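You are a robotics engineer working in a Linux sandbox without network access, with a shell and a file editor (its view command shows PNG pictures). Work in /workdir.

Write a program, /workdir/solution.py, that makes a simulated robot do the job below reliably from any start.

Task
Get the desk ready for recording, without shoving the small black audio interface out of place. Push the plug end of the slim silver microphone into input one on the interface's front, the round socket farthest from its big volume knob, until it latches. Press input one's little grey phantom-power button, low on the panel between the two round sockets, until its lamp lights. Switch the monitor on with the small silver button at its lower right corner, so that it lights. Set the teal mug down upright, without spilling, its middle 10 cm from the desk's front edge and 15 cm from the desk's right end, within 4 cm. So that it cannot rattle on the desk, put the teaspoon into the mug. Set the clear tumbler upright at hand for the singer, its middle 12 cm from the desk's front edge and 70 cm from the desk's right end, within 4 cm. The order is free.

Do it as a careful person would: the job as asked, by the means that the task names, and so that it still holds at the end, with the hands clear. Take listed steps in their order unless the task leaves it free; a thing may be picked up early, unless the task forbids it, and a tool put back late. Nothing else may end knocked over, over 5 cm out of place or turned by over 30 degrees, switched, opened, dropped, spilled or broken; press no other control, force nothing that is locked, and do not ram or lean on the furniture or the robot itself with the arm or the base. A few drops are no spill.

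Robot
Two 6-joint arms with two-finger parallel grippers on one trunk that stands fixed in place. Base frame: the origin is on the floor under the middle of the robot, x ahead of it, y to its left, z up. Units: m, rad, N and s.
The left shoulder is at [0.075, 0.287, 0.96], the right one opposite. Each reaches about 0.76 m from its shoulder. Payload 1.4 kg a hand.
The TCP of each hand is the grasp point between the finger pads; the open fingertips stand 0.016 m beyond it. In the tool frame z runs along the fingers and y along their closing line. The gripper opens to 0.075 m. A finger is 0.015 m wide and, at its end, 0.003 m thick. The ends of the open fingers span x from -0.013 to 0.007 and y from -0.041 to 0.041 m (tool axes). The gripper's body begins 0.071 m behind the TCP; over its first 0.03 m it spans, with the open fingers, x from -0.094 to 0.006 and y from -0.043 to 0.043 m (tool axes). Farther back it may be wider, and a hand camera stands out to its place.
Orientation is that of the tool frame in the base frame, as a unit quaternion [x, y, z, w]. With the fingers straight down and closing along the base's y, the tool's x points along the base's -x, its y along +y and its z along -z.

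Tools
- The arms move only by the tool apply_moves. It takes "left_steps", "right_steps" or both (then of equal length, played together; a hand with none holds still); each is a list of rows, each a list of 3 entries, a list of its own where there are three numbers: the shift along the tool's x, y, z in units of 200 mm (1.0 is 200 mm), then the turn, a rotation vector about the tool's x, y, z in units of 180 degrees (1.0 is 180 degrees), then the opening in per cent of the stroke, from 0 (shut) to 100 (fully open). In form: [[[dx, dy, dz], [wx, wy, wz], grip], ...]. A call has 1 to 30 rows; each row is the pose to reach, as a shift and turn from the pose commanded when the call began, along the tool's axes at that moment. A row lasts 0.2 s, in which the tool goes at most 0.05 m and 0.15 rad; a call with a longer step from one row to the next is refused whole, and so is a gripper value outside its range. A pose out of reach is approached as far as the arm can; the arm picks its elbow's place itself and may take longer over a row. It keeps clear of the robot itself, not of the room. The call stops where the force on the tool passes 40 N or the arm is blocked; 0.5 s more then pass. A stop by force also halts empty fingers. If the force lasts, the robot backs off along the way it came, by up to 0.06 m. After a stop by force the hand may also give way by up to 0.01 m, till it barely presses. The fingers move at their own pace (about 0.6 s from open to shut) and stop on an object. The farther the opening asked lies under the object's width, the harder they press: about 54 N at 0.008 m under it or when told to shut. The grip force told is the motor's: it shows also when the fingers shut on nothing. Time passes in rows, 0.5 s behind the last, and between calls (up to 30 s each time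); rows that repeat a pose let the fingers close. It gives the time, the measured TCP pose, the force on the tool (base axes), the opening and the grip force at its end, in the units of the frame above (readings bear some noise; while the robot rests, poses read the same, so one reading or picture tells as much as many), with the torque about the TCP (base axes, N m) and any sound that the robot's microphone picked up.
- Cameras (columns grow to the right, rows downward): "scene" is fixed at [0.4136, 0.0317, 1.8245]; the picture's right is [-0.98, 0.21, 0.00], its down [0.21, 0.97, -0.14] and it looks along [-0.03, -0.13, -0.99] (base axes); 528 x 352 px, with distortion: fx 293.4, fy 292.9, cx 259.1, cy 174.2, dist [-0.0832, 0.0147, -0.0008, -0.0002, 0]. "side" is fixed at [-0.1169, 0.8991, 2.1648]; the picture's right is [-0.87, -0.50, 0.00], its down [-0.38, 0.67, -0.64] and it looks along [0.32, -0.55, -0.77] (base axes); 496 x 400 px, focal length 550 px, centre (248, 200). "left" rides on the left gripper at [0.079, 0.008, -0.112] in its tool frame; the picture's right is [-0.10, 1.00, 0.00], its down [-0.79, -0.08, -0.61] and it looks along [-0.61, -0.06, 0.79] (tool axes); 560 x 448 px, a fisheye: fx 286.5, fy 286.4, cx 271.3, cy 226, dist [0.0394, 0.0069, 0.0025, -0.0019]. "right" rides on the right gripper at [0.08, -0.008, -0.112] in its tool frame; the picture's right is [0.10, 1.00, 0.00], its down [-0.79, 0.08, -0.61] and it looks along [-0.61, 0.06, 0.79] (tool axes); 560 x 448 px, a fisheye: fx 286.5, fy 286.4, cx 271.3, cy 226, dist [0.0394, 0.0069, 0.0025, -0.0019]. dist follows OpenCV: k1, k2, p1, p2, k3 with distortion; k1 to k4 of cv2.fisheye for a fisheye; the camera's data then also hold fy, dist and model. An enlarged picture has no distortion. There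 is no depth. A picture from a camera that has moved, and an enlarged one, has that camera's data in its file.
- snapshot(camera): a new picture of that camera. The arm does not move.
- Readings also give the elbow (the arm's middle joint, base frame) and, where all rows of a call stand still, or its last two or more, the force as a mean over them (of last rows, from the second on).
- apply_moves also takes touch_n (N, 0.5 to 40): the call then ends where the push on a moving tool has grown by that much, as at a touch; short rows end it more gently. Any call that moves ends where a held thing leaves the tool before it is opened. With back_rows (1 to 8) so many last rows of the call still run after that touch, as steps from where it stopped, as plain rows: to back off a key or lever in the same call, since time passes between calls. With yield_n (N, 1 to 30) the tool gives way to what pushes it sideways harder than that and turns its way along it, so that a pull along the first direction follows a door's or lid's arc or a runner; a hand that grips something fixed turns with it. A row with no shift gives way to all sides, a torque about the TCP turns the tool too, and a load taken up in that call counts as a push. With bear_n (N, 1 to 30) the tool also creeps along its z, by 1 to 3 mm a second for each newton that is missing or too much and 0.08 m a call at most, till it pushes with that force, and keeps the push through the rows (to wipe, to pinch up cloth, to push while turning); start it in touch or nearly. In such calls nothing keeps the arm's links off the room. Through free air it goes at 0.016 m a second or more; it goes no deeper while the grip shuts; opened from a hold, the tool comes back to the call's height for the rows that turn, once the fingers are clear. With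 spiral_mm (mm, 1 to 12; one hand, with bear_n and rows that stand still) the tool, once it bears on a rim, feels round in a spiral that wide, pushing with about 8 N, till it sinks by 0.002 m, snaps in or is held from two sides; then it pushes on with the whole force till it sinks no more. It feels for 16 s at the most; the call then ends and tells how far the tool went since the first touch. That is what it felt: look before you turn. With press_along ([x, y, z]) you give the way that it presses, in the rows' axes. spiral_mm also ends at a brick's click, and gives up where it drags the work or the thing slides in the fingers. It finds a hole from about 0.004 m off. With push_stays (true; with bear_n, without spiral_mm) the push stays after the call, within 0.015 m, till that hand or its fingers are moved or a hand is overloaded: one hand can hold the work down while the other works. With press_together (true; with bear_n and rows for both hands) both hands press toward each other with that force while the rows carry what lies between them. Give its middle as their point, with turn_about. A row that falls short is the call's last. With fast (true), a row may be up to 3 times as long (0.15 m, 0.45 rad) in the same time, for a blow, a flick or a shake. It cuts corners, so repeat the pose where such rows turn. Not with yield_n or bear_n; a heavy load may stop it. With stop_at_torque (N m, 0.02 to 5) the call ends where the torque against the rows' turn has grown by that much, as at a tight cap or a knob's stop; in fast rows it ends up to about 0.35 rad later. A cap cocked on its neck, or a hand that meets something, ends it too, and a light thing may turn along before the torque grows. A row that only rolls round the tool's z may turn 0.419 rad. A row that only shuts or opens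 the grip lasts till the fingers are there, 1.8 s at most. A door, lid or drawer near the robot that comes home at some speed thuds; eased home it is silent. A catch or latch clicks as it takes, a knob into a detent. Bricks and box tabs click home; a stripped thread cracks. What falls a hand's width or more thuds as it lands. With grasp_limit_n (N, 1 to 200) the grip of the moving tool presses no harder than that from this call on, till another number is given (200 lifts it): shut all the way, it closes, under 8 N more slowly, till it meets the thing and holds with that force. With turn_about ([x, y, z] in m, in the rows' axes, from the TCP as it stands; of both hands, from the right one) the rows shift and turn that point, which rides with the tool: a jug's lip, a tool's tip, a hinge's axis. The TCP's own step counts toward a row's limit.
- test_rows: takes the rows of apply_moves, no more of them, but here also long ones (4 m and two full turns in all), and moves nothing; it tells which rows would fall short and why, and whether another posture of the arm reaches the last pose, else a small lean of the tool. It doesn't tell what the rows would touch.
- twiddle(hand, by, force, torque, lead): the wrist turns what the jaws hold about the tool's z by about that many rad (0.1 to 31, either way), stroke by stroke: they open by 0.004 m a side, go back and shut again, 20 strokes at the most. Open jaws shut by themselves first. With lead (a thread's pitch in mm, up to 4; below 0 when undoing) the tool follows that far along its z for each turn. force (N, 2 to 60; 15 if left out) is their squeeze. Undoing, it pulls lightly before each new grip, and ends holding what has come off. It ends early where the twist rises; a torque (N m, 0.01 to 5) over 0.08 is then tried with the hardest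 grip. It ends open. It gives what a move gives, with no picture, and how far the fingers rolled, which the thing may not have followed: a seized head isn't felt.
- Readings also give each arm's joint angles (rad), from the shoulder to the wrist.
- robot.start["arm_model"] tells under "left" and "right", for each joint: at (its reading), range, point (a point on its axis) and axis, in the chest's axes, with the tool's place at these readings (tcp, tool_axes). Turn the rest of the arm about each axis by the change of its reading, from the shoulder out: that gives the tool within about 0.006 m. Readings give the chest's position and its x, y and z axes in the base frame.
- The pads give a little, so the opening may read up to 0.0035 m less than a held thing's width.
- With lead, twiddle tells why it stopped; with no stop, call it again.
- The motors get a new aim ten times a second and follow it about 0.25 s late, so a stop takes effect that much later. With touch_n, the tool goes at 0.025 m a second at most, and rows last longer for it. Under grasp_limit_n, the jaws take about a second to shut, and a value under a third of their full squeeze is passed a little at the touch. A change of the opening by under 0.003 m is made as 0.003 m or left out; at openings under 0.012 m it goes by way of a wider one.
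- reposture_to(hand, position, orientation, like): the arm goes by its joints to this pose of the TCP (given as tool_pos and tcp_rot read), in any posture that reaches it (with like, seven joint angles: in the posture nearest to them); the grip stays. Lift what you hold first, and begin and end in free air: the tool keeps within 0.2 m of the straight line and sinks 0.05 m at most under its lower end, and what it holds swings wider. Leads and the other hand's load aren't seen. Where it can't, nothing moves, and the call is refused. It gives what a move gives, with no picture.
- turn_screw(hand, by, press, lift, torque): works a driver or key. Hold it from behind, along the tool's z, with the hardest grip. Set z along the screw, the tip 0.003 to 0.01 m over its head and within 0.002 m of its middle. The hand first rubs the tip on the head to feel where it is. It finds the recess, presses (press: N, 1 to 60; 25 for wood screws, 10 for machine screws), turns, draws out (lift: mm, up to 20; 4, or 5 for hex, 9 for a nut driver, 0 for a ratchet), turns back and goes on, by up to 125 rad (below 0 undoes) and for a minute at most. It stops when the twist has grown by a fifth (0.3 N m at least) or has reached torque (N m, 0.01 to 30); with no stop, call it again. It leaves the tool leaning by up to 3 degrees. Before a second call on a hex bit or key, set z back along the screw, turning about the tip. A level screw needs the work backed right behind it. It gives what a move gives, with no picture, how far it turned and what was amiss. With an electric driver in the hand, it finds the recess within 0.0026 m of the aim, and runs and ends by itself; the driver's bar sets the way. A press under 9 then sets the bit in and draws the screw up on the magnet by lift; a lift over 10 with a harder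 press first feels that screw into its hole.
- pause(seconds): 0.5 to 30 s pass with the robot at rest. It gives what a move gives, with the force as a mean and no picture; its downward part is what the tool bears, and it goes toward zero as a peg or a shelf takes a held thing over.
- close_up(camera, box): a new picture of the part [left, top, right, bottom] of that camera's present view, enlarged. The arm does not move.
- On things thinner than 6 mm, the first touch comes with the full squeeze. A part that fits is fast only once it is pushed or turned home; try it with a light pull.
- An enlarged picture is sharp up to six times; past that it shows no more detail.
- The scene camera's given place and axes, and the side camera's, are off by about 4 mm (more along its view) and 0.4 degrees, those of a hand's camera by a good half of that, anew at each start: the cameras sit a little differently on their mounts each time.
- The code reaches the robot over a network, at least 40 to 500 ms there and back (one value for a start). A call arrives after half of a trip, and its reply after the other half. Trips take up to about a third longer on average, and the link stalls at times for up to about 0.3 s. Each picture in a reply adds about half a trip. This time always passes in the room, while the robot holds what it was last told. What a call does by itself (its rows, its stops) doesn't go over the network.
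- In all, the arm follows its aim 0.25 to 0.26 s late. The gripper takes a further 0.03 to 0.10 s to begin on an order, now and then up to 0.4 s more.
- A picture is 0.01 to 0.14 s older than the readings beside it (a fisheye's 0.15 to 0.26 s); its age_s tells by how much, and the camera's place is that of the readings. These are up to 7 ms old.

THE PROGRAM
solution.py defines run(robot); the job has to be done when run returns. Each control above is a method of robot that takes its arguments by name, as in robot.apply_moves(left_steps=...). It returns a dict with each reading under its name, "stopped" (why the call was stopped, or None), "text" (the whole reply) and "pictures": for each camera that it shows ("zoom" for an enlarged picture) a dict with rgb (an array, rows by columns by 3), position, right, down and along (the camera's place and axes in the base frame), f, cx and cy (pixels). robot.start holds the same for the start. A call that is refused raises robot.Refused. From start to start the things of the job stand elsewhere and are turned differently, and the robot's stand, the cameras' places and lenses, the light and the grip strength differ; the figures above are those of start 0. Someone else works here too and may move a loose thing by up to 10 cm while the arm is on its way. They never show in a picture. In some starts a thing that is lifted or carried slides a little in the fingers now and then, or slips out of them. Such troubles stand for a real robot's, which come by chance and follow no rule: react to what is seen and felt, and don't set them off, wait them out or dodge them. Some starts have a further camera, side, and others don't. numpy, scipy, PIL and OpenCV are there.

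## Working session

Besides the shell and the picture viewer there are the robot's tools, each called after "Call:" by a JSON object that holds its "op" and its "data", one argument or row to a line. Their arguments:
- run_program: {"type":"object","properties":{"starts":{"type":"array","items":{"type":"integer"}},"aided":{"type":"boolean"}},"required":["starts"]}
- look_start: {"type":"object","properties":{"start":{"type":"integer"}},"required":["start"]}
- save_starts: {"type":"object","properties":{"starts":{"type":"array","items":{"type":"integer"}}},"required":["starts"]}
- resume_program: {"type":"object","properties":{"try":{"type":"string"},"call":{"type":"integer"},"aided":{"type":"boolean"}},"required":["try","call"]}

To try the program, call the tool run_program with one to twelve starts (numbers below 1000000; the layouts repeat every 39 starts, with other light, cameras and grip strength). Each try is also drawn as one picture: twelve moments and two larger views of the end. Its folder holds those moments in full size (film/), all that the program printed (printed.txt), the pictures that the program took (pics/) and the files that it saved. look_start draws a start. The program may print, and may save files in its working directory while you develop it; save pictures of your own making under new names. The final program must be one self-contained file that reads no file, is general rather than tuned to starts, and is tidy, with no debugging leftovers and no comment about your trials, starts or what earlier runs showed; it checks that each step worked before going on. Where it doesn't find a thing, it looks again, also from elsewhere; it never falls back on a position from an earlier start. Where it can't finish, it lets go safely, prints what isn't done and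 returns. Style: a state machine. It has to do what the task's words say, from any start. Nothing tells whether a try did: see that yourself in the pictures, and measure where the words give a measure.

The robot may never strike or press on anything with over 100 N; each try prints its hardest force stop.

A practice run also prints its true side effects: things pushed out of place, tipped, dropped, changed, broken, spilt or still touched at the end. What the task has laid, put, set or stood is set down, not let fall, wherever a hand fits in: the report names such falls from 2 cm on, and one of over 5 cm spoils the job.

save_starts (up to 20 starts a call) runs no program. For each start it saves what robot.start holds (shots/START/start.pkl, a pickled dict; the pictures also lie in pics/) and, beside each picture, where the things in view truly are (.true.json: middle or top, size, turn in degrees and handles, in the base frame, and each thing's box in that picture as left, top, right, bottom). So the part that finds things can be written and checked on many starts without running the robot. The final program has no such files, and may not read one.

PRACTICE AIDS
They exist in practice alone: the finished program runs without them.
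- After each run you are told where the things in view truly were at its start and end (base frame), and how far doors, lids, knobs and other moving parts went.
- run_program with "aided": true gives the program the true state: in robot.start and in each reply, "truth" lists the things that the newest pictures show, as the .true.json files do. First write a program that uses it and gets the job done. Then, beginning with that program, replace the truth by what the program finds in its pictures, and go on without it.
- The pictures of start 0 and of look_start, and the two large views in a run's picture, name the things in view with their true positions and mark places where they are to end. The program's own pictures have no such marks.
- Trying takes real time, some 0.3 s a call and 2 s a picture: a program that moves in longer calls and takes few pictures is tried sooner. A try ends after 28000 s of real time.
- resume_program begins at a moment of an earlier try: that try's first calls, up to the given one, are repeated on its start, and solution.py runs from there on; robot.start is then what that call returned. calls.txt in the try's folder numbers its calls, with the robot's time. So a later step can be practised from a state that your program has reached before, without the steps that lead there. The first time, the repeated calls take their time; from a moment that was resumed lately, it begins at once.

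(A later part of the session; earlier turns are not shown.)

```bash
cd /workdir; cat dev/m5.py; cat src/60_buttons*
```

```text
def stroke(rig,arm,f,pose,s):
    inward=-pose.R[:,2]; tip=f.tip; marks=[]
    def mark():
        n=rig.heard.count('click'); rig.heard=''
        marks.append(f"{(pose.inverse()(arm.pose(tip))-f.face.button)[2]*1e3:.1f}"+'c'*n); return n
    def aim(gap,force):
        q=arm.solve(f.at(pose,gap/1e3)); return arm.within_range(q+arm.free_lead+arm.chain.give(q,force*inward,f.at(pose,0)(tip)))
    rig.heard=''; arm.pressing=True
    if s<3:
        rows=[(g,0) for g in np.arange(f.standoff*1e3-2.5,3,-2.5)]+[(2,0),(1.2,0),(0.6,0),(0.1,0.1),(-0.3,0.2),(-0.5,0.3)]
        rows+=[(-0.5-1.4*u,0.3+2.9*u) for u in np.linspace(0,1,s+2)[1:]]+[(-1.9,3.2)]*2
        arm.play([aim(*r) for r in rows]); mark()
    else:
        arm.lean(0*inward,arm.pose(tip),f.at(pose,0.001),speed=0.02); mark(); arm.pressing=True
        arm.play([aim(1-2.2*u,3*u) for u in np.linspace(0,1,6)[1:]]+[aim(-1.2,3)]*2); mark()
    at=(pose.inverse()(arm.pose(tip))-f.face.button)*1e3
    return marks,at,mark
def back(arm,f,pose,gap):
    goal=f.at(pose,gap)
    arm.pressing=False; q=arm.joints; target=arm.solve(goal,q); way=np.where(np.abs(target-q)>0.002,np.sign(target-q),np.sign(arm.way_in))
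    lead=arm.free_lead+(way-np.sign(arm.way_in))*FRICTION_LAG
    arm.play([arm.within_range(q+(target-q)*u+lead) for u in (0.5,0.85,1,1)]); arm.sliding=way
def again(arm,f,pose,tol):
    keep=arm.free_lead; hl=arm.hanging_lead; n=[0]
    def first():
        n[0]+=1; return keep.copy() if n[0]==1 else hl()
    arm.hanging_lead=first
    try: arm.line_up(f.at(pose,f.standoff),-pose.R[:,2],f.tip,tol)
    finally: del arm.hanging_lead
def main(robot):
    rig,desk=begin(robot); arm=rig.left; plan=plan_phantom(desk,arm); k0=int(abs(robot.start['pictures']['scene']['position'][0])*1e4)%8
    if plan:
        f,lookout,gate=plan
        try:
            steady_interface(rig,desk); arm.opening=PHANTOM_OPENING; arm.travel(gate); arm.follow([lookout],speed=0.08,rest=2)
            pose=look_at_face(rig,arm,PANEL,desk.panel(),35,0.2,0.15)[0]; arm.step_to(f.at(pose,0.025))
            pose=look_at_face(rig,arm,PANEL,pose,15,0.1,0.08)[0]
            arm.line_up(f.at(pose,f.standoff),-pose.R[:,2],f.tip,0.002)
            for k in range(k0,k0+32):
                corner=(k//4)%2; f.tip[0]=(0.0015,-0.004)[corner]
                again(arm,f,pose,0.0012)
                pose=look_at_face(rig,arm,PANEL,pose,15,0.1,0.08)[0]
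                if np.linalg.norm(arm.miss(f.at(pose,f.standoff),f.tip,-pose.R[:,2]))>0.001: again(arm,f,pose,0.001)
                marks,at,mark=stroke(rig,arm,f,pose,k%4); back(arm,f,pose,0.028); mark()
                note('trial','PC'[corner],k%4,1,'-',' '.join(marks),at[:2]); note('z',robot.T['audio interface']['centre'][2])
        except Setback as e: note('SETBACK',e)
        try: arm.glide(gate,speed=0.08)
        except Setback: pass
        Job.clear_away(type('J',(),{'rig':rig})())
    arm.opening=0.0
    bezel=find_bezel(rig,desk,arm); f=monitor_fingering(desk,arm,bezel)
    arm.follow([f.at(bezel,0.065)],speed=0.12,rest=2)
    bezel,picture=look_at_face(rig,arm,BEZEL,bezel,35,0.2); lit=BEZEL.lit(picture,bezel); inward=-bezel.R[:,2]
    arm.step_to(f.at(bezel,0.04)); bezel=look_at_face(rig,arm,BEZEL,bezel,12,0.07)[0]; f.standoff=0.02
    arm.line_up(f.at(bezel,0.02),inward,f.tip,0.002)
    for k in range(k0,k0+20):
        again(arm,f,bezel,0.0015)
        marks,at,mark=stroke(rig,arm,f,bezel,k%4); back(arm,f,bezel,0.035); mark()
        try: bezel,picture=look_at_face(rig,arm,BEZEL,bezel,12,0.07)
        except Setback: note('lost'); bezel,picture=look_at_face(rig,arm,BEZEL,bezel,30,0.2)
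        now=BEZEL.lit(picture,bezel); note('trial M',k%4,1,'ok' if now!=lit else 'MISS',' '.join(marks),at[:2]); lit=now
    arm.glide(arm.aim.shifted(0.07*bezel.R[:,2]+0.03*EZ))


# ---------------------------------------------------------------- buttons

PHANTOM_OPENING = 0.055
PAST_THE_CLICK = (1.0, 2.0)                       # N more, which take a button to the end of its travel


class Fingering:
    """How a hand meets a face's button: its turn, the point of it that touches (in tool axes),
    and the least gap at which it is clear of the face's other controls and can still see it."""

    def __init__(self, face, R, tip, standoff):
        self.face, self.R, self.tip, self.standoff = face, R, np.asarray(tip, float), standoff

    def at(self, pose, gap):
        """The tool's pose with that point so far before the button of a face at a pose."""
        return Pose(pose(self.face.button + gap * EZ) - self.R @ self.tip, self.R)


def look_at_face(rig, arm, face, pose, reach=25, spread=0.15, play=0.05):
    picture = rig.close_up(arm.side, pose(np.array(face.middle) / 1000), face.extent + reach / 2000)
    return face.find(picture, pose, reach, spread, play), picture


def press(rig, arm, fingering, pose, forces):
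    """Line the finger up before a button by sight, press it home and draw straight back."""
    face, tip, standoff = fingering.face, fingering.tip, fingering.standoff
    arm.step_to(fingering.at(pose, standoff + 0.012))
    pose = look_at_face(rig, arm, face, pose, 12, 0.07)[0]
    inward = -pose.R[:, 2]
    arm.line_up(fingering.at(pose, standoff), inward, tip, 0.002)
    pose = look_at_face(rig, arm, face, pose, 10, 0.07)[0]
    note("gap", (pose.inverse()(arm.pose(tip)) - face.button) * 1e3)
    if np.linalg.norm(arm.miss(fingering.at(pose, standoff), tip, inward)) > 0.001:
        arm.line_up(fingering.at(pose, standoff), inward, tip, 0.001)

    def push(force):
        arm.lean(force * inward, arm.pose(tip), fingering.at(pose, -0.0012), speed=0.02)
        note("press", force, (pose.inverse()(arm.pose(tip)) - face.button) * 1e3, tr("box"))

    try:
        for force in forces:
            push(force)
            if "click" in rig.heard:
                for more in PAST_THE_CLICK:
                    push(force + more)
                break
    finally:
        arm.draw_back(fingering.at(pose, standoff + 0.015))
        note("out", (pose.inverse()(arm.pose(tip)) - face.button) * 1e3)


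def plan_phantom(desk, arm):
    """A fingering, a pose to look from, and one to come from that keeps clear of the hand on the lid; or None.

    The open hand lies on its side and presses with its lower finger, which passes under the gain knob.
    Where the robot's body is in the way, it points more steeply until it is near the panel.
    """
    panel, tip = desk.panel(), [0.0015, PHANTOM_OPENING / 2 - 0.0003, TIP[2]]
    for strictly, dip, pitch, swing in product((True, False), (0, 8, 14), (70, 65), (-14, -20, -26, -8)):
        yaw = bearing(-panel.R[:, 2]) + swing * DEGREE
        fingering, coming = (Fingering(PANEL, tool_turn(yaw, (pitch - less) * DEGREE, -90 * DEGREE), tip, 0.013)
                             for less in (0, dip))
        near = [fingering.at(panel, 0.0), fingering.at(panel, 0.035)]
        far = [coming.at(panel, 0.045).shifted(0.01 * EZ), coming.at(panel, 0.04).shifted(0.03 * EZ - 0.06 * panel.R[:, 0])]
        if arm.reaches(*near, strictly=strictly) and arm.reaches(*far, strictly=True) and all(
                desk.clearance(pose(hand_shape(PHANTOM_OPENING)), (INTERFACE,)) > 0.008 for pose in near + far):
            note("phantom", dip, pitch, swing)
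            return fingering, *far
    return None


def press_phantom(rig, desk, plan):
    arm, (fingering, lookout, gate) = rig.left, plan
    arm.opening = PHANTOM_OPENING
    arm.travel(gate)
    try:
        arm.follow([lookout], speed=0.08, rest=2)
        panel, _ = look_twice(arm, lambda: look_at_face(rig, arm, PANEL, desk.panel(), 35, 0.2, 0.15), lookout.toward(gate, 0.5))
        press(rig, arm, fingering, panel, (0, 0.8, 1.6, 2.4))
        note("pic", rig.close_up(arm.side, panel([0.04, 0, 0]), 0.07), tr("box"))
    finally:
        arm.glide(gate, speed=0.08)


def find_bezel(rig, desk, arm):
    """Look along the back of the desk for the monitor's lower right corner."""
    for along, height in ((0.6, 0.15), (0.6, 0.25), (0.8, 0.15), (0.4, 0.15)):
        wall = desk.corner @ Pose([0.45, along, height], turn(EZ * BEZEL.curl) @ np.c_[-EY, EZ, -EX])
        lookout = desk.corner @ Pose([0.24, along, height + 0.08], tool_turn(0, 55 * DEGREE))
        if arm.reaches(lookout):
            arm.travel(lookout)
            with suppress(Setback):
                picture = rig.close_up(arm.side, wall([[-0.15, -0.08, 0], [0.15, 0.08, 0]]))
                return BEZEL.find(picture, wall, 130, 0.3, 0.08)
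    raise OutOfSight(BEZEL.name)


def monitor_fingering(desk, arm, bezel):
    """The shut fingers point at the button nearly level, so that the camera under them can see it."""
    tilted, level = (Fingering(BEZEL, tool_turn(bearing(-bezel.R[:, 2]), pitch * DEGREE), TIP, 0.028) for pitch in (84, 90))
    fingering = tilted if arm.reaches(tilted.at(bezel, -0.02)) else level
    if min(desk.hand_room(fingering.at(bezel, gap), 0.0) for gap in (0.0, 0.065)) < 0.008:
        raise Setback(f"something is in the way of {BEZEL.name}")
    return fingering


def switch_monitor_on(rig, desk):
    """Press the monitor's button unless its lamp is lit. Gives whether the lamp is lit then."""
    arm = rig.left
    arm.opening = 0.0
    bezel = find_bezel(rig, desk, arm)
    note("bezel", (bezel.p - desk.corner.p) * 1e3)
    fingering = monitor_fingering(desk, arm, bezel)
    arm.follow([fingering.at(bezel, 0.065)], speed=0.12, rest=2)
    try:
        bezel, picture = look_twice(arm, lambda: look_at_face(rig, arm, BEZEL, bezel, 35, 0.2))
        note("bezel", (bezel.p - desk.corner.p) * 1e3)
        if not BEZEL.lit(picture, bezel):
            rig.heard = ""
            with arm.stretched():
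                press(rig, arm, fingering, bezel, (0, 1, 2, 3, 4, 6))
            arm.step_to(fingering.at(bezel, 0.065))
            bezel, picture = look_at_face(rig, arm, BEZEL, bezel)
    finally:
        arm.glide(arm.aim.shifted(0.07 * bezel.R[:, 2] + 0.03 * EZ))
    return BEZEL.lit(picture, bezel)
```

```bash
cd /workdir; cat src/20_arm*
```

```text
# ---------------------------------------------------------------- arms

JOINTS = [0, 1, 3, 4, 5, 6]
STIFFNESS = np.array([80.0, 80.0, 80.0, 10.0, 10.0, 10.0])       # N m / rad
FRICTION_LAG = np.array([3.0, 13.0, 8.0, 6.0, 6.0, 4.0]) * 1e-3  # rad a sliding joint trails by
LEAST_BEND, STRETCHED_BEND = 0.58, 0.2            # of the elbow; near straight, its friction reads as a large force
LEEWAY_STEP, MOST_LEEWAY = 0.008, 0.024           # by which plans may cut into the margins kept for errors
STROKE = 0.075
ROW_TIME = 0.2
TRAVEL_HEIGHT = DESK_HEIGHT + 0.15                # over all that stands on the desk's front part
TIP = np.array([0.0, 0.0, 0.016])                 # middle of the shut fingers' ends, in tool axes

# Points on the outside of one finger (y from its inner face) and of the rest of the hand, in tool axes.
BLADE = np.array([[5, 3, 16], [-5, 3, 16], [5, 5, 3], [-16, 5, 3], [5, 8, -9], [-28, 8, -9], [5, 15, -33],
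                  [-22, 15, -33], [-50, 10, -33], [5, 30, -65], [-30, 30, -65], [-70, 10, -50], [-94, 10, -65]]) / 1000
HOUSING = np.array([[x, side * y, z] for side in (-1, 1) for x, y, z in (
    (10, 43, -75), (-44, 43, -75), (-97, 43, -75), (10, 15, -75), (-97, 15, -75), (-98, 20, -120),
    (30, 8, -130), (55, 8, -130), (78, 20, -130), (90, 20, -115), (104, 20, -133),
    (-14, 20, -160), (-76, 20, -160), (-5, 40, -210), (-105, 40, -200), (-44, 62, -200))]) / 1000
BODY_MARGIN = np.interp(HOUSING[:, 2], (-0.2, -0.11, -0.075), (0.014, 0.017, 0.034))


class Setback(Exception):
    """A step did not work out; the state machine decides what comes next."""


class NoWay(Setback):
    """No plan was found within the present margins."""


class OutOfSight(Setback):
    """A picture does not show what was sought in it."""

    def __init__(self, name):
        super().__init__(f"{name} is not in sight")


def hand_shape(opening):
    finger = BLADE + [0, opening / 2, 0]
    return np.vstack([finger, finger * [1, -1, 1], HOUSING])


class Chain:
    """Forward and inverse kinematics of one arm."""

    def __init__(self, model, chest):
        self.rest = np.array(model["at"])[JOINTS]
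        self.low, self.high = np.array(model["range"])[JOINTS].T
        self.low[2] = max(self.low[2], LEAST_BEND)
        self.points = chest(np.array(model["point"])[JOINTS])
        self.axes = unit(np.array(model["axis"])[JOINTS]) @ chest.R.T
        self.tool = chest @ Pose(model["tcp"], squared_up(np.array(model["tool_axes"]).T))
        self.base = self.points[0]

    def links(self, q):
        """The tool's pose, and a point on and the direction of each joint's axis."""
        R, t, points, axes = np.eye(3), np.zeros(3), [], []
        for point, axis, angle in zip(self.points, self.axes, q - self.rest):
            points.append(R @ point + t)
            axes.append(R @ axis)
            R = R @ turn(axis * angle)
            t = points[-1] - R @ point
        return Pose(t, R) @ self.tool, np.array(points), np.array(axes)

    def forward(self, q):
        return self.links(q)[0]

    def give(self, q, force, at):
        """How far the joints' aims must lead for the tool to push with force at a point."""
        _, points, axes = self.links(q)
        return np.cross(axes, at - points) @ force / STIFFNESS

    def nearest(self, pose, seed=None, margin=0.0, lever=0.2):
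        """The joint angles that come nearest to a pose, and by how much they miss it; lever (m) weighs the turn."""
        if seed is None:
            swing = (bearing(pose.p - self.base) - bearing(self.tool.p - self.base)) * self.axes[0, 2]
            seed = np.array([self.rest[0] + swing, 0.6, 1.5, 0.5, 1.57, 0.0])
        low, high = self.low + margin, self.high - margin
        q = np.clip(seed, low, high)
        for _ in range(40):
            tool, points, axes = self.links(q)
            miss = np.r_[pose.p - tool.p, lever * turn_of(pose.R @ tool.R.T)]
            jac = np.vstack([np.cross(axes, tool.p - points).T, lever * axes.T])
            for _ in range(2):
                step = np.linalg.solve(jac.T @ jac + 1e-5 * np.eye(6), jac.T @ miss)
                jac[:, ((q <= low) & (step < 0)) | ((q >= high) & (step > 0))] = 0
            if np.abs(step).max() < 2e-5:
                break
            q = np.clip(q + step * min(1.0, 0.4 / np.abs(step).max()), low, high)
        return q, np.linalg.norm(miss)

    def solve(self, pose, seed=None, margin=0.0):
        """Joint angles for a pose, or None where the arm cannot take it."""
        q, miss = self.nearest(pose, seed, margin)
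        return q if miss < 0.001 else None


class Arm:
    """One arm. It keeps track of the commanded pose, which the soft joints trail."""

    def __init__(self, rig, side):
        self.rig, self.side = rig, side
        self.sign = 1.0 if side == "left" else -1.0
        start = rig.reply
        chest = Pose(start["chest position"], squared_up(np.array(start["chest axes"]).T))
        self.chain = Chain(start["arm_model"][side], chest)
        self.aim = self.pose
        self.opening = self.width
        self.sliding = np.zeros(6)          # the way each joint last slid
        self.free_lead = np.zeros(6)        # the joints' lead when the hand last hung free
        self.way_in = np.zeros(6)           # how far each joint goes in a run-up
        self.pressing = False
        self.mount = self.pose.inverse() @ Picture(start["pictures"][side]).pose
        self.rest_pose = Pose([0.0, self.sign * 0.62, 1.0], tool_turn(self.sign * 120 * DEGREE, 0))

    def reading(self, name):
        return self.rig.reply[f"{self.side}_{name}"]

    @property
    def pose(self):
        return Pose(self.reading("tool_pos"), Rotation.from_quat(self.reading("tcp_rot")).as_matrix())

    @property
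    def width(self):
        return float(self.reading("gripper_width"))

    @property
    def holds(self):
        """Whether the fingers were told to shut and have something between them."""
        return self.opening == 0 and self.width > 0.0009

    @property
    def joints(self):
        read = np.array(self.reading("joint angles"))[JOINTS]
        solved = self.chain.solve(self.pose, read)
        return read if solved is None or np.abs(solved - read).max() > 0.02 else solved

    def outward(self, point):
        """The direction from the shoulder to a point, as an angle."""
        return bearing(point - self.chain.base)

    def meets_body(self, pose, leeway):
        """Whether the hand would come too near the shoulder, or the slab that bears both arms."""
        x, y, z = (pose(HOUSING) - self.chain.base).T
        shoulder = x ** 2 + y ** 2 + np.maximum(z - 0.06, 0) ** 2 < 0.08 ** 2
        beyond = np.array([x - 0.10 + leeway, self.sign * y - 0.13, z + 0.059])
        return bool(np.any(shoulder | (np.linalg.norm(np.maximum(beyond, 0), axis=0) < BODY_MARGIN)))

    def reaches(self, *poses, strictly=False):
        """Whether the arm can take all these poses with some room left in every joint."""
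        q, leeway = None, min(self.rig.leeway, 0.0) if strictly else self.rig.leeway
        for pose in poses:
            q = None if self.meets_body(pose, leeway) else self.chain.solve(pose, q, margin=0.075 - 3 * leeway)
            if q is None:
                return False
        return True

    def solve(self, pose, seed=None):
        q = self.chain.solve(pose, self.joints if seed is None else seed)
        if q is None:
            q = self.chain.solve(pose)
        if q is None:
            raise Setback(f"the {self.side} arm cannot reach {np.round(pose.p, 2)}")
        return q

    def aimed_joints(self):
        return self.chain.nearest(self.aim, self.joints)[0]

    def lead(self):
        """How far the joints' aims lie ahead of the joints."""
        return self.aimed_joints() - self.joints

    def hanging_lead(self):
        """The present lead, which must not come from touching something unawares."""
        lead = self.lead()
        if not self.pressing and np.any(np.abs(lead) > FRICTION_LAG + 0.045):
            raise Setback(f"the {self.side} hand has run into something")
        return lead

    def within_range(self, q):
        """The pose of the joint angles nearest to these that the arm can take."""
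        return self.chain.forward(np.clip(q, self.chain.low + 0.003, self.chain.high - 0.003))

    def play(self, poses, **options):
        """Command one pose a row."""
        before = self.joints
        for first in range(0, len(poses), 30):
            chunk = poses[first:first + 30]
            back = self.aim.inverse()
            grip = float(np.clip(100 * self.opening / STROKE, 0, 100))
            rows = [[(step.p / 0.2).tolist(), (turn_of(step.R) / np.pi).tolist(), grip]
                    for step in (back @ pose for pose in chunk)]
            reply = self.rig.call("apply_moves", **{f"{self.side}_steps": rows}, **options)
            short = re.search(r"out of reach.*?row (\d+)", reply["text"])
            self.aim = chunk[int(short[1]) - 1 if short else -1]
            if reply["stopped"]:
                for arm in self.rig.arms.values():
                    arm.aim, arm.pressing = arm.pose, False
            if short:
                self.rig.leeway = max(self.rig.leeway - LEEWAY_STEP, -LEEWAY_STEP)
            if reply["stopped"] or short:
                self.sliding = np.zeros(6)
                raise Setback(f"the {self.side} arm stopped early: {reply['stopped'] or 'out of reach'}")
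        moved = self.joints - before
        self.sliding = np.where(np.abs(moved) > 0.003, np.sign(moved), self.sliding)

    def glide(self, *path, speed=0.15, spin=0.55, rest=0):
        """Straight lines from the commanded pose through these, easing in and out."""
        bend = min(self.joints[2], self.chain.nearest(path[-1], self.joints)[0][2])
        path, speed = [self.aim, *path], speed * np.clip(bend / LEAST_BEND, 0.4, 1.0) ** 2
        times = [max(d / speed, a / spin) for d, a in (u.gap(v) for u, v in zip(path, path[1:]))]
        clock = np.r_[0.0, np.cumsum(np.maximum(times, 1e-6))]
        ramp = 2 if clock[-1] > 3 * ROW_TIME else 0
        pace = np.convolve(np.ones(int(np.ceil(clock[-1] / ROW_TIME))), np.ones(ramp + 1))
        poses = []
        for place in np.interp(np.cumsum(pace) / pace.sum() * clock[-1], clock, np.arange(len(path))):
            i = min(int(place), len(path) - 2)
            poses.append(path[i].toward(path[i + 1], place - i))
        self.play(poses + poses[-1:] * rest)

    def joint_path(self, start, end):
        count = int(np.abs(end - start).max() / 0.08) + 1
        return [self.within_range(start + (end - start) * (i + 1) / count) for i in range(count)]

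    def aim_joints(self, q, **pace):
        self.glide(*self.joint_path(self.aimed_joints(), q), **pace)

    def column(self, q, rise):
        """Joint angles on the way straight up; the wrist gives where it cannot keep its turn."""
        start, way = self.chain.forward(q), [q]
        for height in np.linspace(0, rise, int(rise / 0.02) + 2)[1:]:
            way.append(self.chain.nearest(start.shifted(height * EZ), way[-1], margin=0.01, lever=0.04)[0])
        return way

    def travel(self, goal, load=np.zeros((0, 3)), speed=0.22):
        """Straight up, across above the things on the desk, and straight down; load is points in tool axes."""
        shape = np.vstack([hand_shape(self.opening), load])
        ends = self.aimed_joints(), self.solve(goal, self.chain.nearest(goal)[0])
        rises = [TRAVEL_HEIGHT - self.chain.forward(q)(shape)[:, 2].min() for q in ends]
        for extra in np.arange(0, 0.13, 0.03):
            up, down = (self.column(q, max(rise + extra, 0)) for q, rise in zip(ends, rises))
            across = self.joint_path(up[-1], down[-1])
            if all(pose(shape)[:, 2].min() > TRAVEL_HEIGHT - 0.01 and not self.meets_body(pose, self.rig.leeway)
                   for pose in across):
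                break
        if rises[0] + extra > 0:
            self.glide(*map(self.chain.forward, up), speed=min(speed, 0.15))
        self.glide(*across, speed=speed)
        self.glide(*map(self.chain.forward, down[::-1]), speed=min(speed, 0.15), rest=1)

    def follow(self, path, **pace):
        """Take the hand itself along a path: the present lead, which bears any load, is kept."""
        q, lead, aims = self.joints, self.hanging_lead(), []
        for pose in path:
            q = self.solve(pose, q)
            aims.append(self.within_range(q + lead))
        self.glide(*aims, **pace)

    def step_to(self, pose, speed=0.05, lead=None):
        """A short, exact move: the lead is kept, but for the friction of the joints that turn round."""
        q = self.joints
        target = self.solve(pose, q)
        way = np.where(np.abs(target - q) > 0.002, np.sign(target - q), self.sliding)
        lead = (self.hanging_lead() if lead is None else lead) + (way - self.sliding) * FRICTION_LAG
        self.glide(self.within_range(q + lead), self.within_range(target + lead), speed=speed, spin=0.4, rest=1)
        self.sliding = way

    def run_up(self, pose):
        """Come to a pose with all joints sliding, so that friction errs alike each time."""
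        aim = self.solve(pose) + self.free_lead
        self.glide(self.within_range(aim - self.way_in), speed=0.06, rest=1)
        self.play([self.within_range(aim - self.way_in * max(1 - row / 7, 0)) for row in range(1, 9)])
        self.sliding = np.sign(self.way_in)

    def miss(self, pose, point, way):
        """How far a point of the tool lies from its place at a pose, sideways to a direction."""
        off = self.pose(point) - pose(point)
        return off - way * (off @ way)

    def line_up(self, pose, way, point, tolerance):
        """Run up to a pose in free air, from which the hand is to go on along a way, till a point of it is in line."""
        q = self.solve(pose)
        onward = self.solve(pose.shifted(0.01 * way), q) - q
        self.way_in = np.where(onward < 0, -1, 1) * np.maximum(np.abs(onward), 0.012 + 2 * FRICTION_LAG)
        self.free_lead = self.hanging_lead()
        for gain in (1.0, 0.7, 0.6, 0.5, 0.5, 0.5):
            self.run_up(pose)
            self.free_lead += gain * (self.hanging_lead() - self.free_lead)
            note("  line", (self.pose(point) - pose(point)) * 1e3)
            if np.linalg.norm(self.miss(pose, point, way)) < tolerance:
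                break

    def poise(self):
        """Note the lead that the hand needs while it touches nothing."""
        self.free_lead = self.lead()

    def lean(self, force, at, pose=None, speed=0.04):
        """Aim the joints past a pose, or past where they are, so that the tool pushes with force at a point."""
        q = self.joints if pose is None else self.solve(pose)
        self.pressing = bool(np.any(force))
        self.aim_joints(q + self.free_lead + self.chain.give(self.joints, force, at), speed=speed, spin=0.25, rest=2)

    def relax(self):
        self.lean(np.zeros(3), self.pose.p)

    def draw_back(self, pose, speed=0.05):
        """Stop pushing, after a run-up, and go straight to a pose in free air."""
        self.pressing, self.sliding = False, np.sign(self.way_in)
        self.step_to(pose, speed, self.free_lead)

    def touch_down(self, depth, step=0.003):
        """Sink until the hand stays behind its command, as it does on something solid."""
        start, height = self.aim, self.pose.p[2]
        self.poise()
        for sunk in np.arange(step, depth + step, step):
            self.glide(start.shifted(-sunk * EZ), speed=0.03, rest=1)
            if self.pose.p[2] - (height - sunk) > 0.004:
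                return
        raise Setback(f"the {self.side} hand felt nothing under it")

    @contextmanager
    def stretched(self):
        """Let the elbow go nearly straight for a while."""
        self.chain.low[2] = STRETCHED_BEND
        try:
            yield
        finally:
            self.chain.low[2] = LEAST_BEND

    def grip(self, opening, **options):
        self.opening = opening
        self.play([self.aim] * 2, **options)

    def park(self):
        """Wait beside the desk, out of the cameras' way, with the commanded pose known anew."""
        if self.aim.gap(self.rest_pose)[0] > 0.001:
            self.opening = max(self.opening, 0.02)
            self.travel(self.rest_pose)
            self.settle_at(self.rest_pose)

    def settle_at(self, pose):
        orientation = Rotation.from_matrix(pose.R).as_quat()
        self.rig.call("reposture_to", hand=self.side, position=pose.p.tolist(), orientation=orientation.tolist())
        self.aim = pose


class Rig:
    """The robot: its last readings, what it has heard, both arms and the cameras."""

    def __init__(self, robot):
        self.robot, self.reply, self.heard, self.leeway = robot, robot.start, "", 0.0
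        self.scene_error = np.zeros(3)      # of the scene camera's stated place, as the hands find it
        self.left, self.right = Arm(self, "left"), Arm(self, "right")
        self.arms = {"left": self.left, "right": self.right}

    def call(self, name, **arguments):
        try:
            reply = getattr(self.robot, name)(**arguments)
        except self.robot.Refused as refusal:
            raise Setback(f"{name} was refused: {refusal}") from None
        if "left_tool_pos" in reply:
            self.reply = reply
        self.heard += f"{reply.get('heard', '')} "
        return reply

    def lens(self, camera):
        """A camera as it stands now, for working out where things will show."""
        lens = Picture(self.robot.start["pictures"][camera])
        if camera in self.arms:
            lens.pose = self.arms[camera].pose @ self.arms[camera].mount
        elif camera == "scene":
            lens.pose = lens.pose.shifted(self.scene_error)
        return lens

    def _picture(self, camera, data):
        return Picture(data, self.lens(camera).pose.p)

    def snapshot(self, camera):
        return self._picture(camera, self.call("snapshot", camera=camera)["pictures"][camera])

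    def close_up(self, camera, points, radius=0.0):
        """An enlarged picture that takes in these points and so much room around them."""
        lens = self.lens(camera)
        around = np.vstack([lens.pose.R.T[:2], -lens.pose.R.T[:2]]) * radius
        pixels = lens.pixel(np.reshape(points, (-1, 1, 3)) + around).reshape(-1, 2)
        low, high = np.maximum(pixels.min(0), 0), np.minimum(pixels.max(0), lens.size)
        if np.any(high - low < 8):
            raise Setback(f"the {camera} camera does not cover {np.round(np.mean(np.atleast_2d(points), 0), 2)}")
        box = [int(v) for v in np.r_[np.floor(low), np.ceil(high)]]
        return self._picture(camera, self.call("close_up", camera=camera, box=box)["pictures"]["zoom"])
```

```bash
cd /workdir; cat src/80_job* src/90_run*; wc -l src/*
```

```text
# ---------------------------------------------------------------- the job

MOST_TRIES = 8                                    # at any one part of the job
MOST_SETBACKS = 30


class Job:
    """The state machine. Each state is a method that gives the next state; a Setback leads to recover."""

    def __init__(self, robot):
        self.rig, self.desk = Rig(robot), Desk()
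        self.tries = Counter()
        self.missing = []
        self.phantom_on = self.monitor_on = False

    def run(self):
        state, setbacks = self.prepare, 0
        while state is not None:
            note("==", state.__name__)
            try:
                state = state()
            except Setback as setback:
                if isinstance(setback, NoWay) and self.rig.leeway < MOST_LEEWAY:
                    self.rig.leeway += LEEWAY_STEP
                    continue
                print(f"{state.__name__}: {setback}")
                note("SETBACK", setback)
                setbacks += 1
                state = self.recover if setbacks < MOST_SETBACKS else self.finish

    def parts(self):
        """The parts of the job that are not done: the state that does each, and what is wanting."""
        desk = self.desk
        return [(state, wanting) for state, done, wanting in (
            (self.put_spoon_in_mug, desk.spoon_in_mug(), "the teaspoon is not in the mug"),
            (self.set_mug, desk.at_goal(MUG), "the mug is not in its place"),
            (self.switch_phantom_on, self.phantom_on, "phantom power is not switched on"),
            (self.plug_in, desk.plugged(), "the microphone is not plugged in"),
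            (self.set_tumbler, desk.at_goal(TUMBLER), "the tumbler is not in its place"),
            (self.switch_monitor_on, self.monitor_on, "the monitor is not switched on")) if not done]

    def clear_away(self):
        """Take both hands off the desk. Where one is in the other's way, it gets a second turn."""
        for arm in (self.rig.left, self.rig.right):
            with suppress(Setback):
                if arm.pressing:
                    arm.relax()
                    arm.glide(arm.aim.shifted(0.04 * EZ), speed=0.06)
                arm.park()
        for arm in self.rig.arms.values():
            arm.park()

    def make_room(self, possible, why):
        found = plan_making_room(self.rig, self.desk, possible)
        if found is None:
            raise NoWay(why)
        self.clear_away()
        move_vessel(self.rig, self.desk, *found)

    def microphone_ready(self):
        return slot_is_up(self.desk) and ready_to_plug(self.desk, self.rig.left, self.desk.place(MIC))

    # The states that look and decide.

    def prepare(self):
        for arm in self.rig.arms.values():
            arm.settle_at(arm.pose)
        for arm in self.rig.arms.values():
            arm.park()
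            calibrate(self.rig, arm)
        return self.look

    def look(self):
        """With the hands out of the way, find the interface and everything that is still loose."""
        desk = self.desk
        self.clear_away()
        realign(self.rig, desk)
        things = [INTERFACE, MUG, TUMBLER] + [SPOON] * (not desk.spoon_in_mug()) + [MIC] * (not desk.plugged())
        self.missing = survey(desk, things, fixed_views(self.rig))
        if desk.spoon_in_mug() and (MUG in self.missing or flat_distance(desk.place(SPOON).p, desk.place(MUG).p) > 0.04):
            self.missing.append(SPOON)
        return self.search if self.missing else self.choose

    def look_past_hand(self):
        """Find the microphone anew while the right hand stays on the interface's lid."""
        self.rig.left.park()
        realign(self.rig, self.desk)
        return self.look if survey(self.desk, [MIC, TUMBLER], fixed_views(self.rig)) else self.choose

    def search(self):
        """Look with the hands' cameras for what the fixed ones do not show."""
        rig, desk = self.rig, self.desk
        if SPOON in self.missing and MUG in desk.places and look_into_mug(rig, desk):
            self.missing.remove(SPOON)
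        if self.missing and self.tries[self.search] < MOST_TRIES:
            self.tries[self.search] += 1
            self.clear_away()
            self.missing = survey(desk, self.missing, hand_views(rig))
        self.clear_away()
        if desk.corner is None:
            raise Setback("the desk's edges are not in sight")
        return self.choose

    def choose(self):
        for state, _ in self.parts():
            if self.tries[state] < MOST_TRIES:
                if self.rig.right.pressing and state not in (self.switch_phantom_on, self.plug_in):
                    return self.look
                self.tries[state] += 1
                return state
        return self.finish

    def recover(self):
        for arm in self.rig.arms.values():
            if arm.holds:
                let_go(arm)
        self.tries[self.recover] += self.rig.right.pressing
        steadied = self.rig.right.pressing and not self.desk.plugged() and self.tries[self.recover] % 4
        return self.look_past_hand if steadied else self.look

    # The states that do the parts of the job.

    def put_spoon_in_mug(self):
        rig, desk = self.rig, self.desk
        plan = plan_dipping(rig, desk)
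        if plan:
            dip_spoon(rig, desk, plan)
            return self.check_spoon
        plan = not dipping_grip(desk, rig.right, desk.place(SPOON)) and plan_turning(rig, desk)
        if plan:
            turn_spoon(rig, desk, plan)
        else:
            self.make_room(lambda then: plan_dipping(rig, then) or plan_turning(rig, then),
                           "the hands cannot get at the teaspoon")
        return self.look

    def check_spoon(self):
        if not look_into_mug(self.rig, self.desk):
            raise Setback("the teaspoon is not seen in the mug")
        return self.look

    def set_vessel(self, vessel):
        rig, desk = self.rig, self.desk
        plan = plan_move(rig, desk, vessel, desk.goal(vessel))
        if plan:
            move_vessel(rig, desk, vessel, plan)
        else:
            self.make_room(lambda then: plan_move(rig, then, vessel, desk.goal(vessel)),
                           f"there is no way to take {vessel.name} to its place")

    def set_mug(self):
        self.set_vessel(MUG)
        return self.check_spoon if self.desk.spoon_in_mug() else self.look

    def set_tumbler(self):
        self.set_vessel(TUMBLER)
        return self.look

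    def fetch_microphone(self):
        """Bring the microphone to where the left hand can take it straight to the socket."""
        rig, desk = self.rig, self.desk
        plan = plan_shifting(rig, desk)
        if plan is None:
            self.make_room(lambda then: plan_shifting(rig, then) or (
                slot_is_up(desk) and ready_to_plug(then, rig.left, then.place(MIC))),
                           "the hands cannot get at the microphone")
            return self.look
        if plan[0] is rig.right:
            self.clear_away()
        shift_microphone(rig, desk, plan)
        return self.look_past_hand if rig.right.pressing else self.look

    def switch_phantom_on(self):
        """The button is pressed first, while the microphone is not yet in the hand's way."""
        rig, desk = self.rig, self.desk
        if self.tries[self.switch_phantom_on] < 4 and not desk.plugged() and not self.microphone_ready():
            return self.fetch_microphone
        plan = plan_phantom(desk, rig.left)
        if plan is None:
            self.make_room(lambda then: plan_phantom(then, rig.left), "the hand cannot get at the phantom-power button")
            return self.look
        if not rig.right.pressing:
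            steady_interface(rig, desk)
        rig.heard = ""
        try:
            press_phantom(rig, desk, plan)
        finally:
            self.phantom_on = "click" in rig.heard
        return self.choose

    def plug_in(self):
        if not self.microphone_ready():
            return self.fetch_microphone
        if not self.rig.right.pressing:
            steady_interface(self.rig, self.desk)
        plug_microphone(self.rig, self.desk)
        return self.look

    def switch_monitor_on(self):
        self.monitor_on = switch_monitor_on(self.rig, self.desk)
        return self.look

    def finish(self):
        for arm in self.rig.arms.values():
            with suppress(Setback):
                if arm.holds:
                    let_go(arm)
        with suppress(Setback):
            self.clear_away()
        wanting = [text for _, text in self.parts()]
        print("Not done: " + "; ".join(wanting) + "." if wanting else "The desk is ready for recording.")
        return None


def run(robot):
    Job(robot).run()
   154 src/10_geometry.py
   392 src/20_arm.py
   191 src/30_faces.py
    37 src/32_fingers.py
    80 src/34_outlines.py
   325 src/36_things.py
    72 src/40_desk.py
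   151 src/45_survey.py
   164 src/50_carrying.py
   157 src/55_spoon.py
   128 src/60_buttons.py
   258 src/65_plugging.py
   214 src/80_job.py
     4 src/90_run.py
  2327 total
```

```bash
cd /workdir; python3 /tmp/t40.py 061 v | grep -E "^(M|.*M 2|.*M 3)" | head -5;  cat /tmp/t40.py; grep -h "trial M [23]" runs/061*/notes.txt 2>/dev/null | head -100
```

```text
import re,glob,collections,sys
R=collections.defaultdict(list)
for d in sorted(glob.glob(f'/workdir/runs/{sys.argv[1]}_*')):
    for l in open(d+'/notes.txt'):
        m=re.search(r'trial (\w) (\d) (\d) (\S+) (.*) \[(.*)\]',l)
        if m: R[m[1],m[2]].append((d.split('start')[1],m[3],m[4],m[5],m[6]))
for k,v in sorted(R.items()):
    c=collections.Counter((t[3].count('c'),t[2]) for t in v); print(k,len(v),sorted(c.items()),'clicks on way out',[(t[0],t[1]) for t in v if t[3].endswith('c')])
    if len(sys.argv)>2:
        for t in v:
            if t[3].count('c')!=1 or t[2]=='MISS': print('     ',*t)
#337 t623 trial M 2 1 MISS -1.7c 36.4 [-0.616 0.003]
#343 t634 trial M 3 1 ok 1.5 -1.7c 35.9 [-0.2 1.9]
#358 t663 trial M 2 1 ok -1.6c 35.4 [-0.129 0.167]
#364 t673 trial M 3 1 ok 0.6 -1.2c 35.3 [-0.902 0.107]
#383 t710 trial M 2 1 ok -2.0c 34.9 [-0.867 0.647]
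#389 t720 trial M 3 1 MISS 0.7 -1.4c 34.1 [-1.5 0. ]
#406 t753 trial M 2 1 ok -1.6c 36.2 [-0.383 -0.125]
#414 t768 trial M 3 1 ok 0.6 -1.7c 35.0 [-0.7 1.9]
#433 t804 trial M 2 1 ok -1.9c 34.8 [-0.2 1.8]
#445 t826 trial M 3 1 ok 1.5 -1.3cc 36.0 [-0.644 0.654]
#339 t598 trial M 3 1 ok 1.6 -1.4c 35.3 [-1.6 1. ]
#354 t626 trial M 2 1 ok -2.9c 35.5 [-0.663 0.849]
#360 t636 trial M 3 1 MISS 0.6 -3.0cc 34.7 [-1.3 4. ]
#375 t664 trial M 2 1 ok -3.5c 35.4 [-2. 4.]
#381 t674 trial M 3 1 ok 1.2 -2.7c 34.2 [-0.8 3.9]
#396 t702 trial M 2 1 MISS -2.8cc 34.5 [-1.2 2. ]
#402 t712 trial M 3 1 ok 1.2 -2.7ccc 34.7 [-1.3 3.2]
#417 t739 trial M 2 1 ok -2.8cc 34.7 [-1.48  1.407]
#423 t749 trial M 3 1 ok 0.7 -2.6c 34.1 [-1.8 4.2]
#438 t777 trial M 2 1 ok -2.8c 34.2 [-1.1 2. ]
#374 t628 trial M 2 1 ok -1.4c 35.7 [-1.241 0.046]
#382 t642 trial M 3 1 MISS 1.1 -2.0cc 34.6 [-0.5 2.9]
#405 t682 trial M 2 1 ok -1.3c 35.7 [-0.535 0.693]
#411 t692 trial M 3 1 ok 1.5 -1.7c 35.9 [-0.5 2. ]
#426 t719 trial M 2 1 ok -1.7c 34.5 [-0.923 0.359]
#432 t728 trial M 3 1 ok 0.8 -1.7c 35.3 [-0.255 1.49 ]
#447 t755 trial M 2 1 ok -1.9c 35.7 [-0.3 1.6]
#453 t765 trial M 3 1 MISS 1.4 -1.6cc 34.8 [-1.032 -0.04 ]
#468 t792 trial M 2 1 ok -1.4c 34.0 [-1.038 1.111]
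#474 t801 trial M 3 1 ok 1.5 -1.1c 35.8 [-1.024 1.498]
#275 t495 trial M 3 1 ok 1.3 -0.5c 36.1 [-0.6 2.5]
#292 t527 trial M 2 1 ok -1.5c 35.1 [-0.607 0.594]
#298 t538 trial M 3 1 ok 1.0 -1.2c 34.8 [-0.343 0.563]
#313 t567 trial M 2 1 ok -1.4c 35.1 [-0.445 0.553]
#319 t577 trial M 3 1 ok 1.1 -1.1c 35.4 [-0.356 0.395]
#334 t606 trial M 2 1 ok -1.7c 35.1 [-0.702 1.023]
#340 t617 trial M 3 1 ok 0.8 -1.4c 34.5 [-0.641 0.706]
#355 t646 trial M 2 1 ok -1.3c 35.3 [-0.838 -0.17 ]
#361 t656 trial M 3 1 ok 1.1 -0.9c 35.4 [-0.873 -0.449]
#376 t686 trial M 2 1 ok -1.8c 35.1 [-0.303 0.66 ]
#299 t554 trial M 2 1 ok -0.7c 36.5 [-0.802 -1.128]
#305 t564 trial M 3 1 ok 0.7 -1.0c 36.4 [-0.924 0.545]
#320 t594 trial M 2 1 ok -1.5c 34.6 [-0.656 0.299]
#326 t605 trial M 3 1 ok 1.9 -1.5c 35.4 [-0.922 1.466]
#341 t635 trial M 2 1 ok -1.9c 36.3 [0.192 1.02 ]
#347 t646 trial M 3 1 ok 1.0 -1.6c 34.8 [-0.389 1.196]
#362 t676 trial M 2 1 ok -1.5c 36.3 [-0.794 1.411]
#368 t686 trial M 3 1 ok 0.7 -1.1c 34.9 [-0.175 0.44 ]
#383 t716 trial M 2 1 ok -2.1c 35.3 [0.273 1.165]
#389 t727 trial M 3 1 ok 1.1 -1.6c 35.7 [0.726 1.247]
#366 t601 trial M 2 1 ok -1.6c 35.8 [0.328 0.607]
#372 t610 trial M 3 1 ok 0.8 -2.0c 34.8 [-1.219 0.853]
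#389 t639 trial M 2 1 MISS -1.6cc 35.6 [-0.3 2.9]
#395 t648 trial M 3 1 MISS 0.8 -1.3c 34.7 [-0.995 0.362]
#410 t674 trial M 2 1 ok -1.9c 35.3 [-0.945 0.733]
#416 t683 trial M 3 1 ok 1.2 -1.2c 34.8 [-1.23  0.233]
#431 t709 trial M 2 1 ok -1.3c 35.3 [-0.256 0.479]
#437 t718 trial M 3 1 ok 0.3 -1.8c 35.0 [-0.988 0.731]
#452 t744 trial M 2 1 ok -1.7c 36.0 [0.4 2.5]
#460 t757 trial M 3 1 ok 1.7 -1.6c 35.7 [-0.9 2.4]
#327 t532 trial M 2 1 ok -1.7c 35.5 [-0.406 1.013]
#333 t540 trial M 3 1 ok 1.0 -2.1c 34.4 [-0.6 4.6]
#350 t570 trial M 2 1 ok -1.9c 35.4 [-0.4 3.1]
#358 t582 trial M 3 1 ok 0.7 -1.4c 34.8 [-0.682 0.19 ]
#373 t607 trial M 2 1 ok -1.7c 35.2 [-0.554 1.122]
#379 t616 trial M 3 1 ok 1.2 -1.7c 35.5 [-0.35  0.124]
#394 t642 trial M 2 1 ok -1.8c 35.9 [-1.1  0.79]
#400 t651 trial M 3 1 ok 1.1 -1.6c 34.4 [-0.603 0.936]
#415 t676 trial M 2 1 ok -2.0c 35.4 [-0.383 1.15 ]
#421 t686 trial M 3 1 ok 1.5 -1.7c 35.3 [-1.3 2.7]
#347 t704 trial M 2 1 ok -2.9c 35.5 [-1.1 1.6]
#353 t716 trial M 3 1 ok 2.1 -2.2c 36.3 [-1.5 6.1]
#374 t760 trial M 2 1 MISS -2.4 36.4 [-1.2 3.5]
#380 t771 trial M 3 1 MISS 0.0 -2.0 34.5 [-1.  3.6]
#397 t807 trial M 2 1 ok -2.9c 34.3 [0.6 2.1]
#403 t819 trial M 3 1 ok 2.2 -2.1c 35.5 [-1.  2.6]
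#418 t850 trial M 2 1 MISS -3.0cc 35.7 [-0.6 1.6]
#424 t862 trial M 3 1 ok 1.2 -2.8c 35.0 [-1.1 2.1]
#439 t894 trial M 2 1 MISS -2.9cc 35.2 [-0.438 1.411]
#447 t909 trial M 3 1 ok 0.2 -2.2c 34.9 [-2.  0.8]
#330 t585 trial M 2 1 ok -1.5c 35.8 [-1.1 2.9]
#338 t599 trial M 3 1 ok 0.7 -2.2c 34.4 [-1.288 1.345]
#353 t627 trial M 2 1 ok -2.7c 35.2 [-0.893 0.736]
#359 t637 trial M 3 1 ok 1.1 -2.6c 35.7 [-2.6 3. ]
#374 t666 trial M 2 1 MISS -2.8cc 35.1 [-0.6 3.1]
#380 t676 trial M 3 1 MISS 1.1 -1.9 35.3 [-1.2 3. ]
#395 t705 trial M 2 1 ok -3.4c 35.8 [-0.5 4.7]
#403 t719 trial M 3 1 ok 1.5 -2.6c 34.6 [-1.2 3.2]
#422 t755 trial M 2 1 ok -2.5c 34.7 [-1.8 0. ]
#430 t769 trial M 3 1 ok 1.1 -2.6c 34.4 [-1.7 5.9]
```

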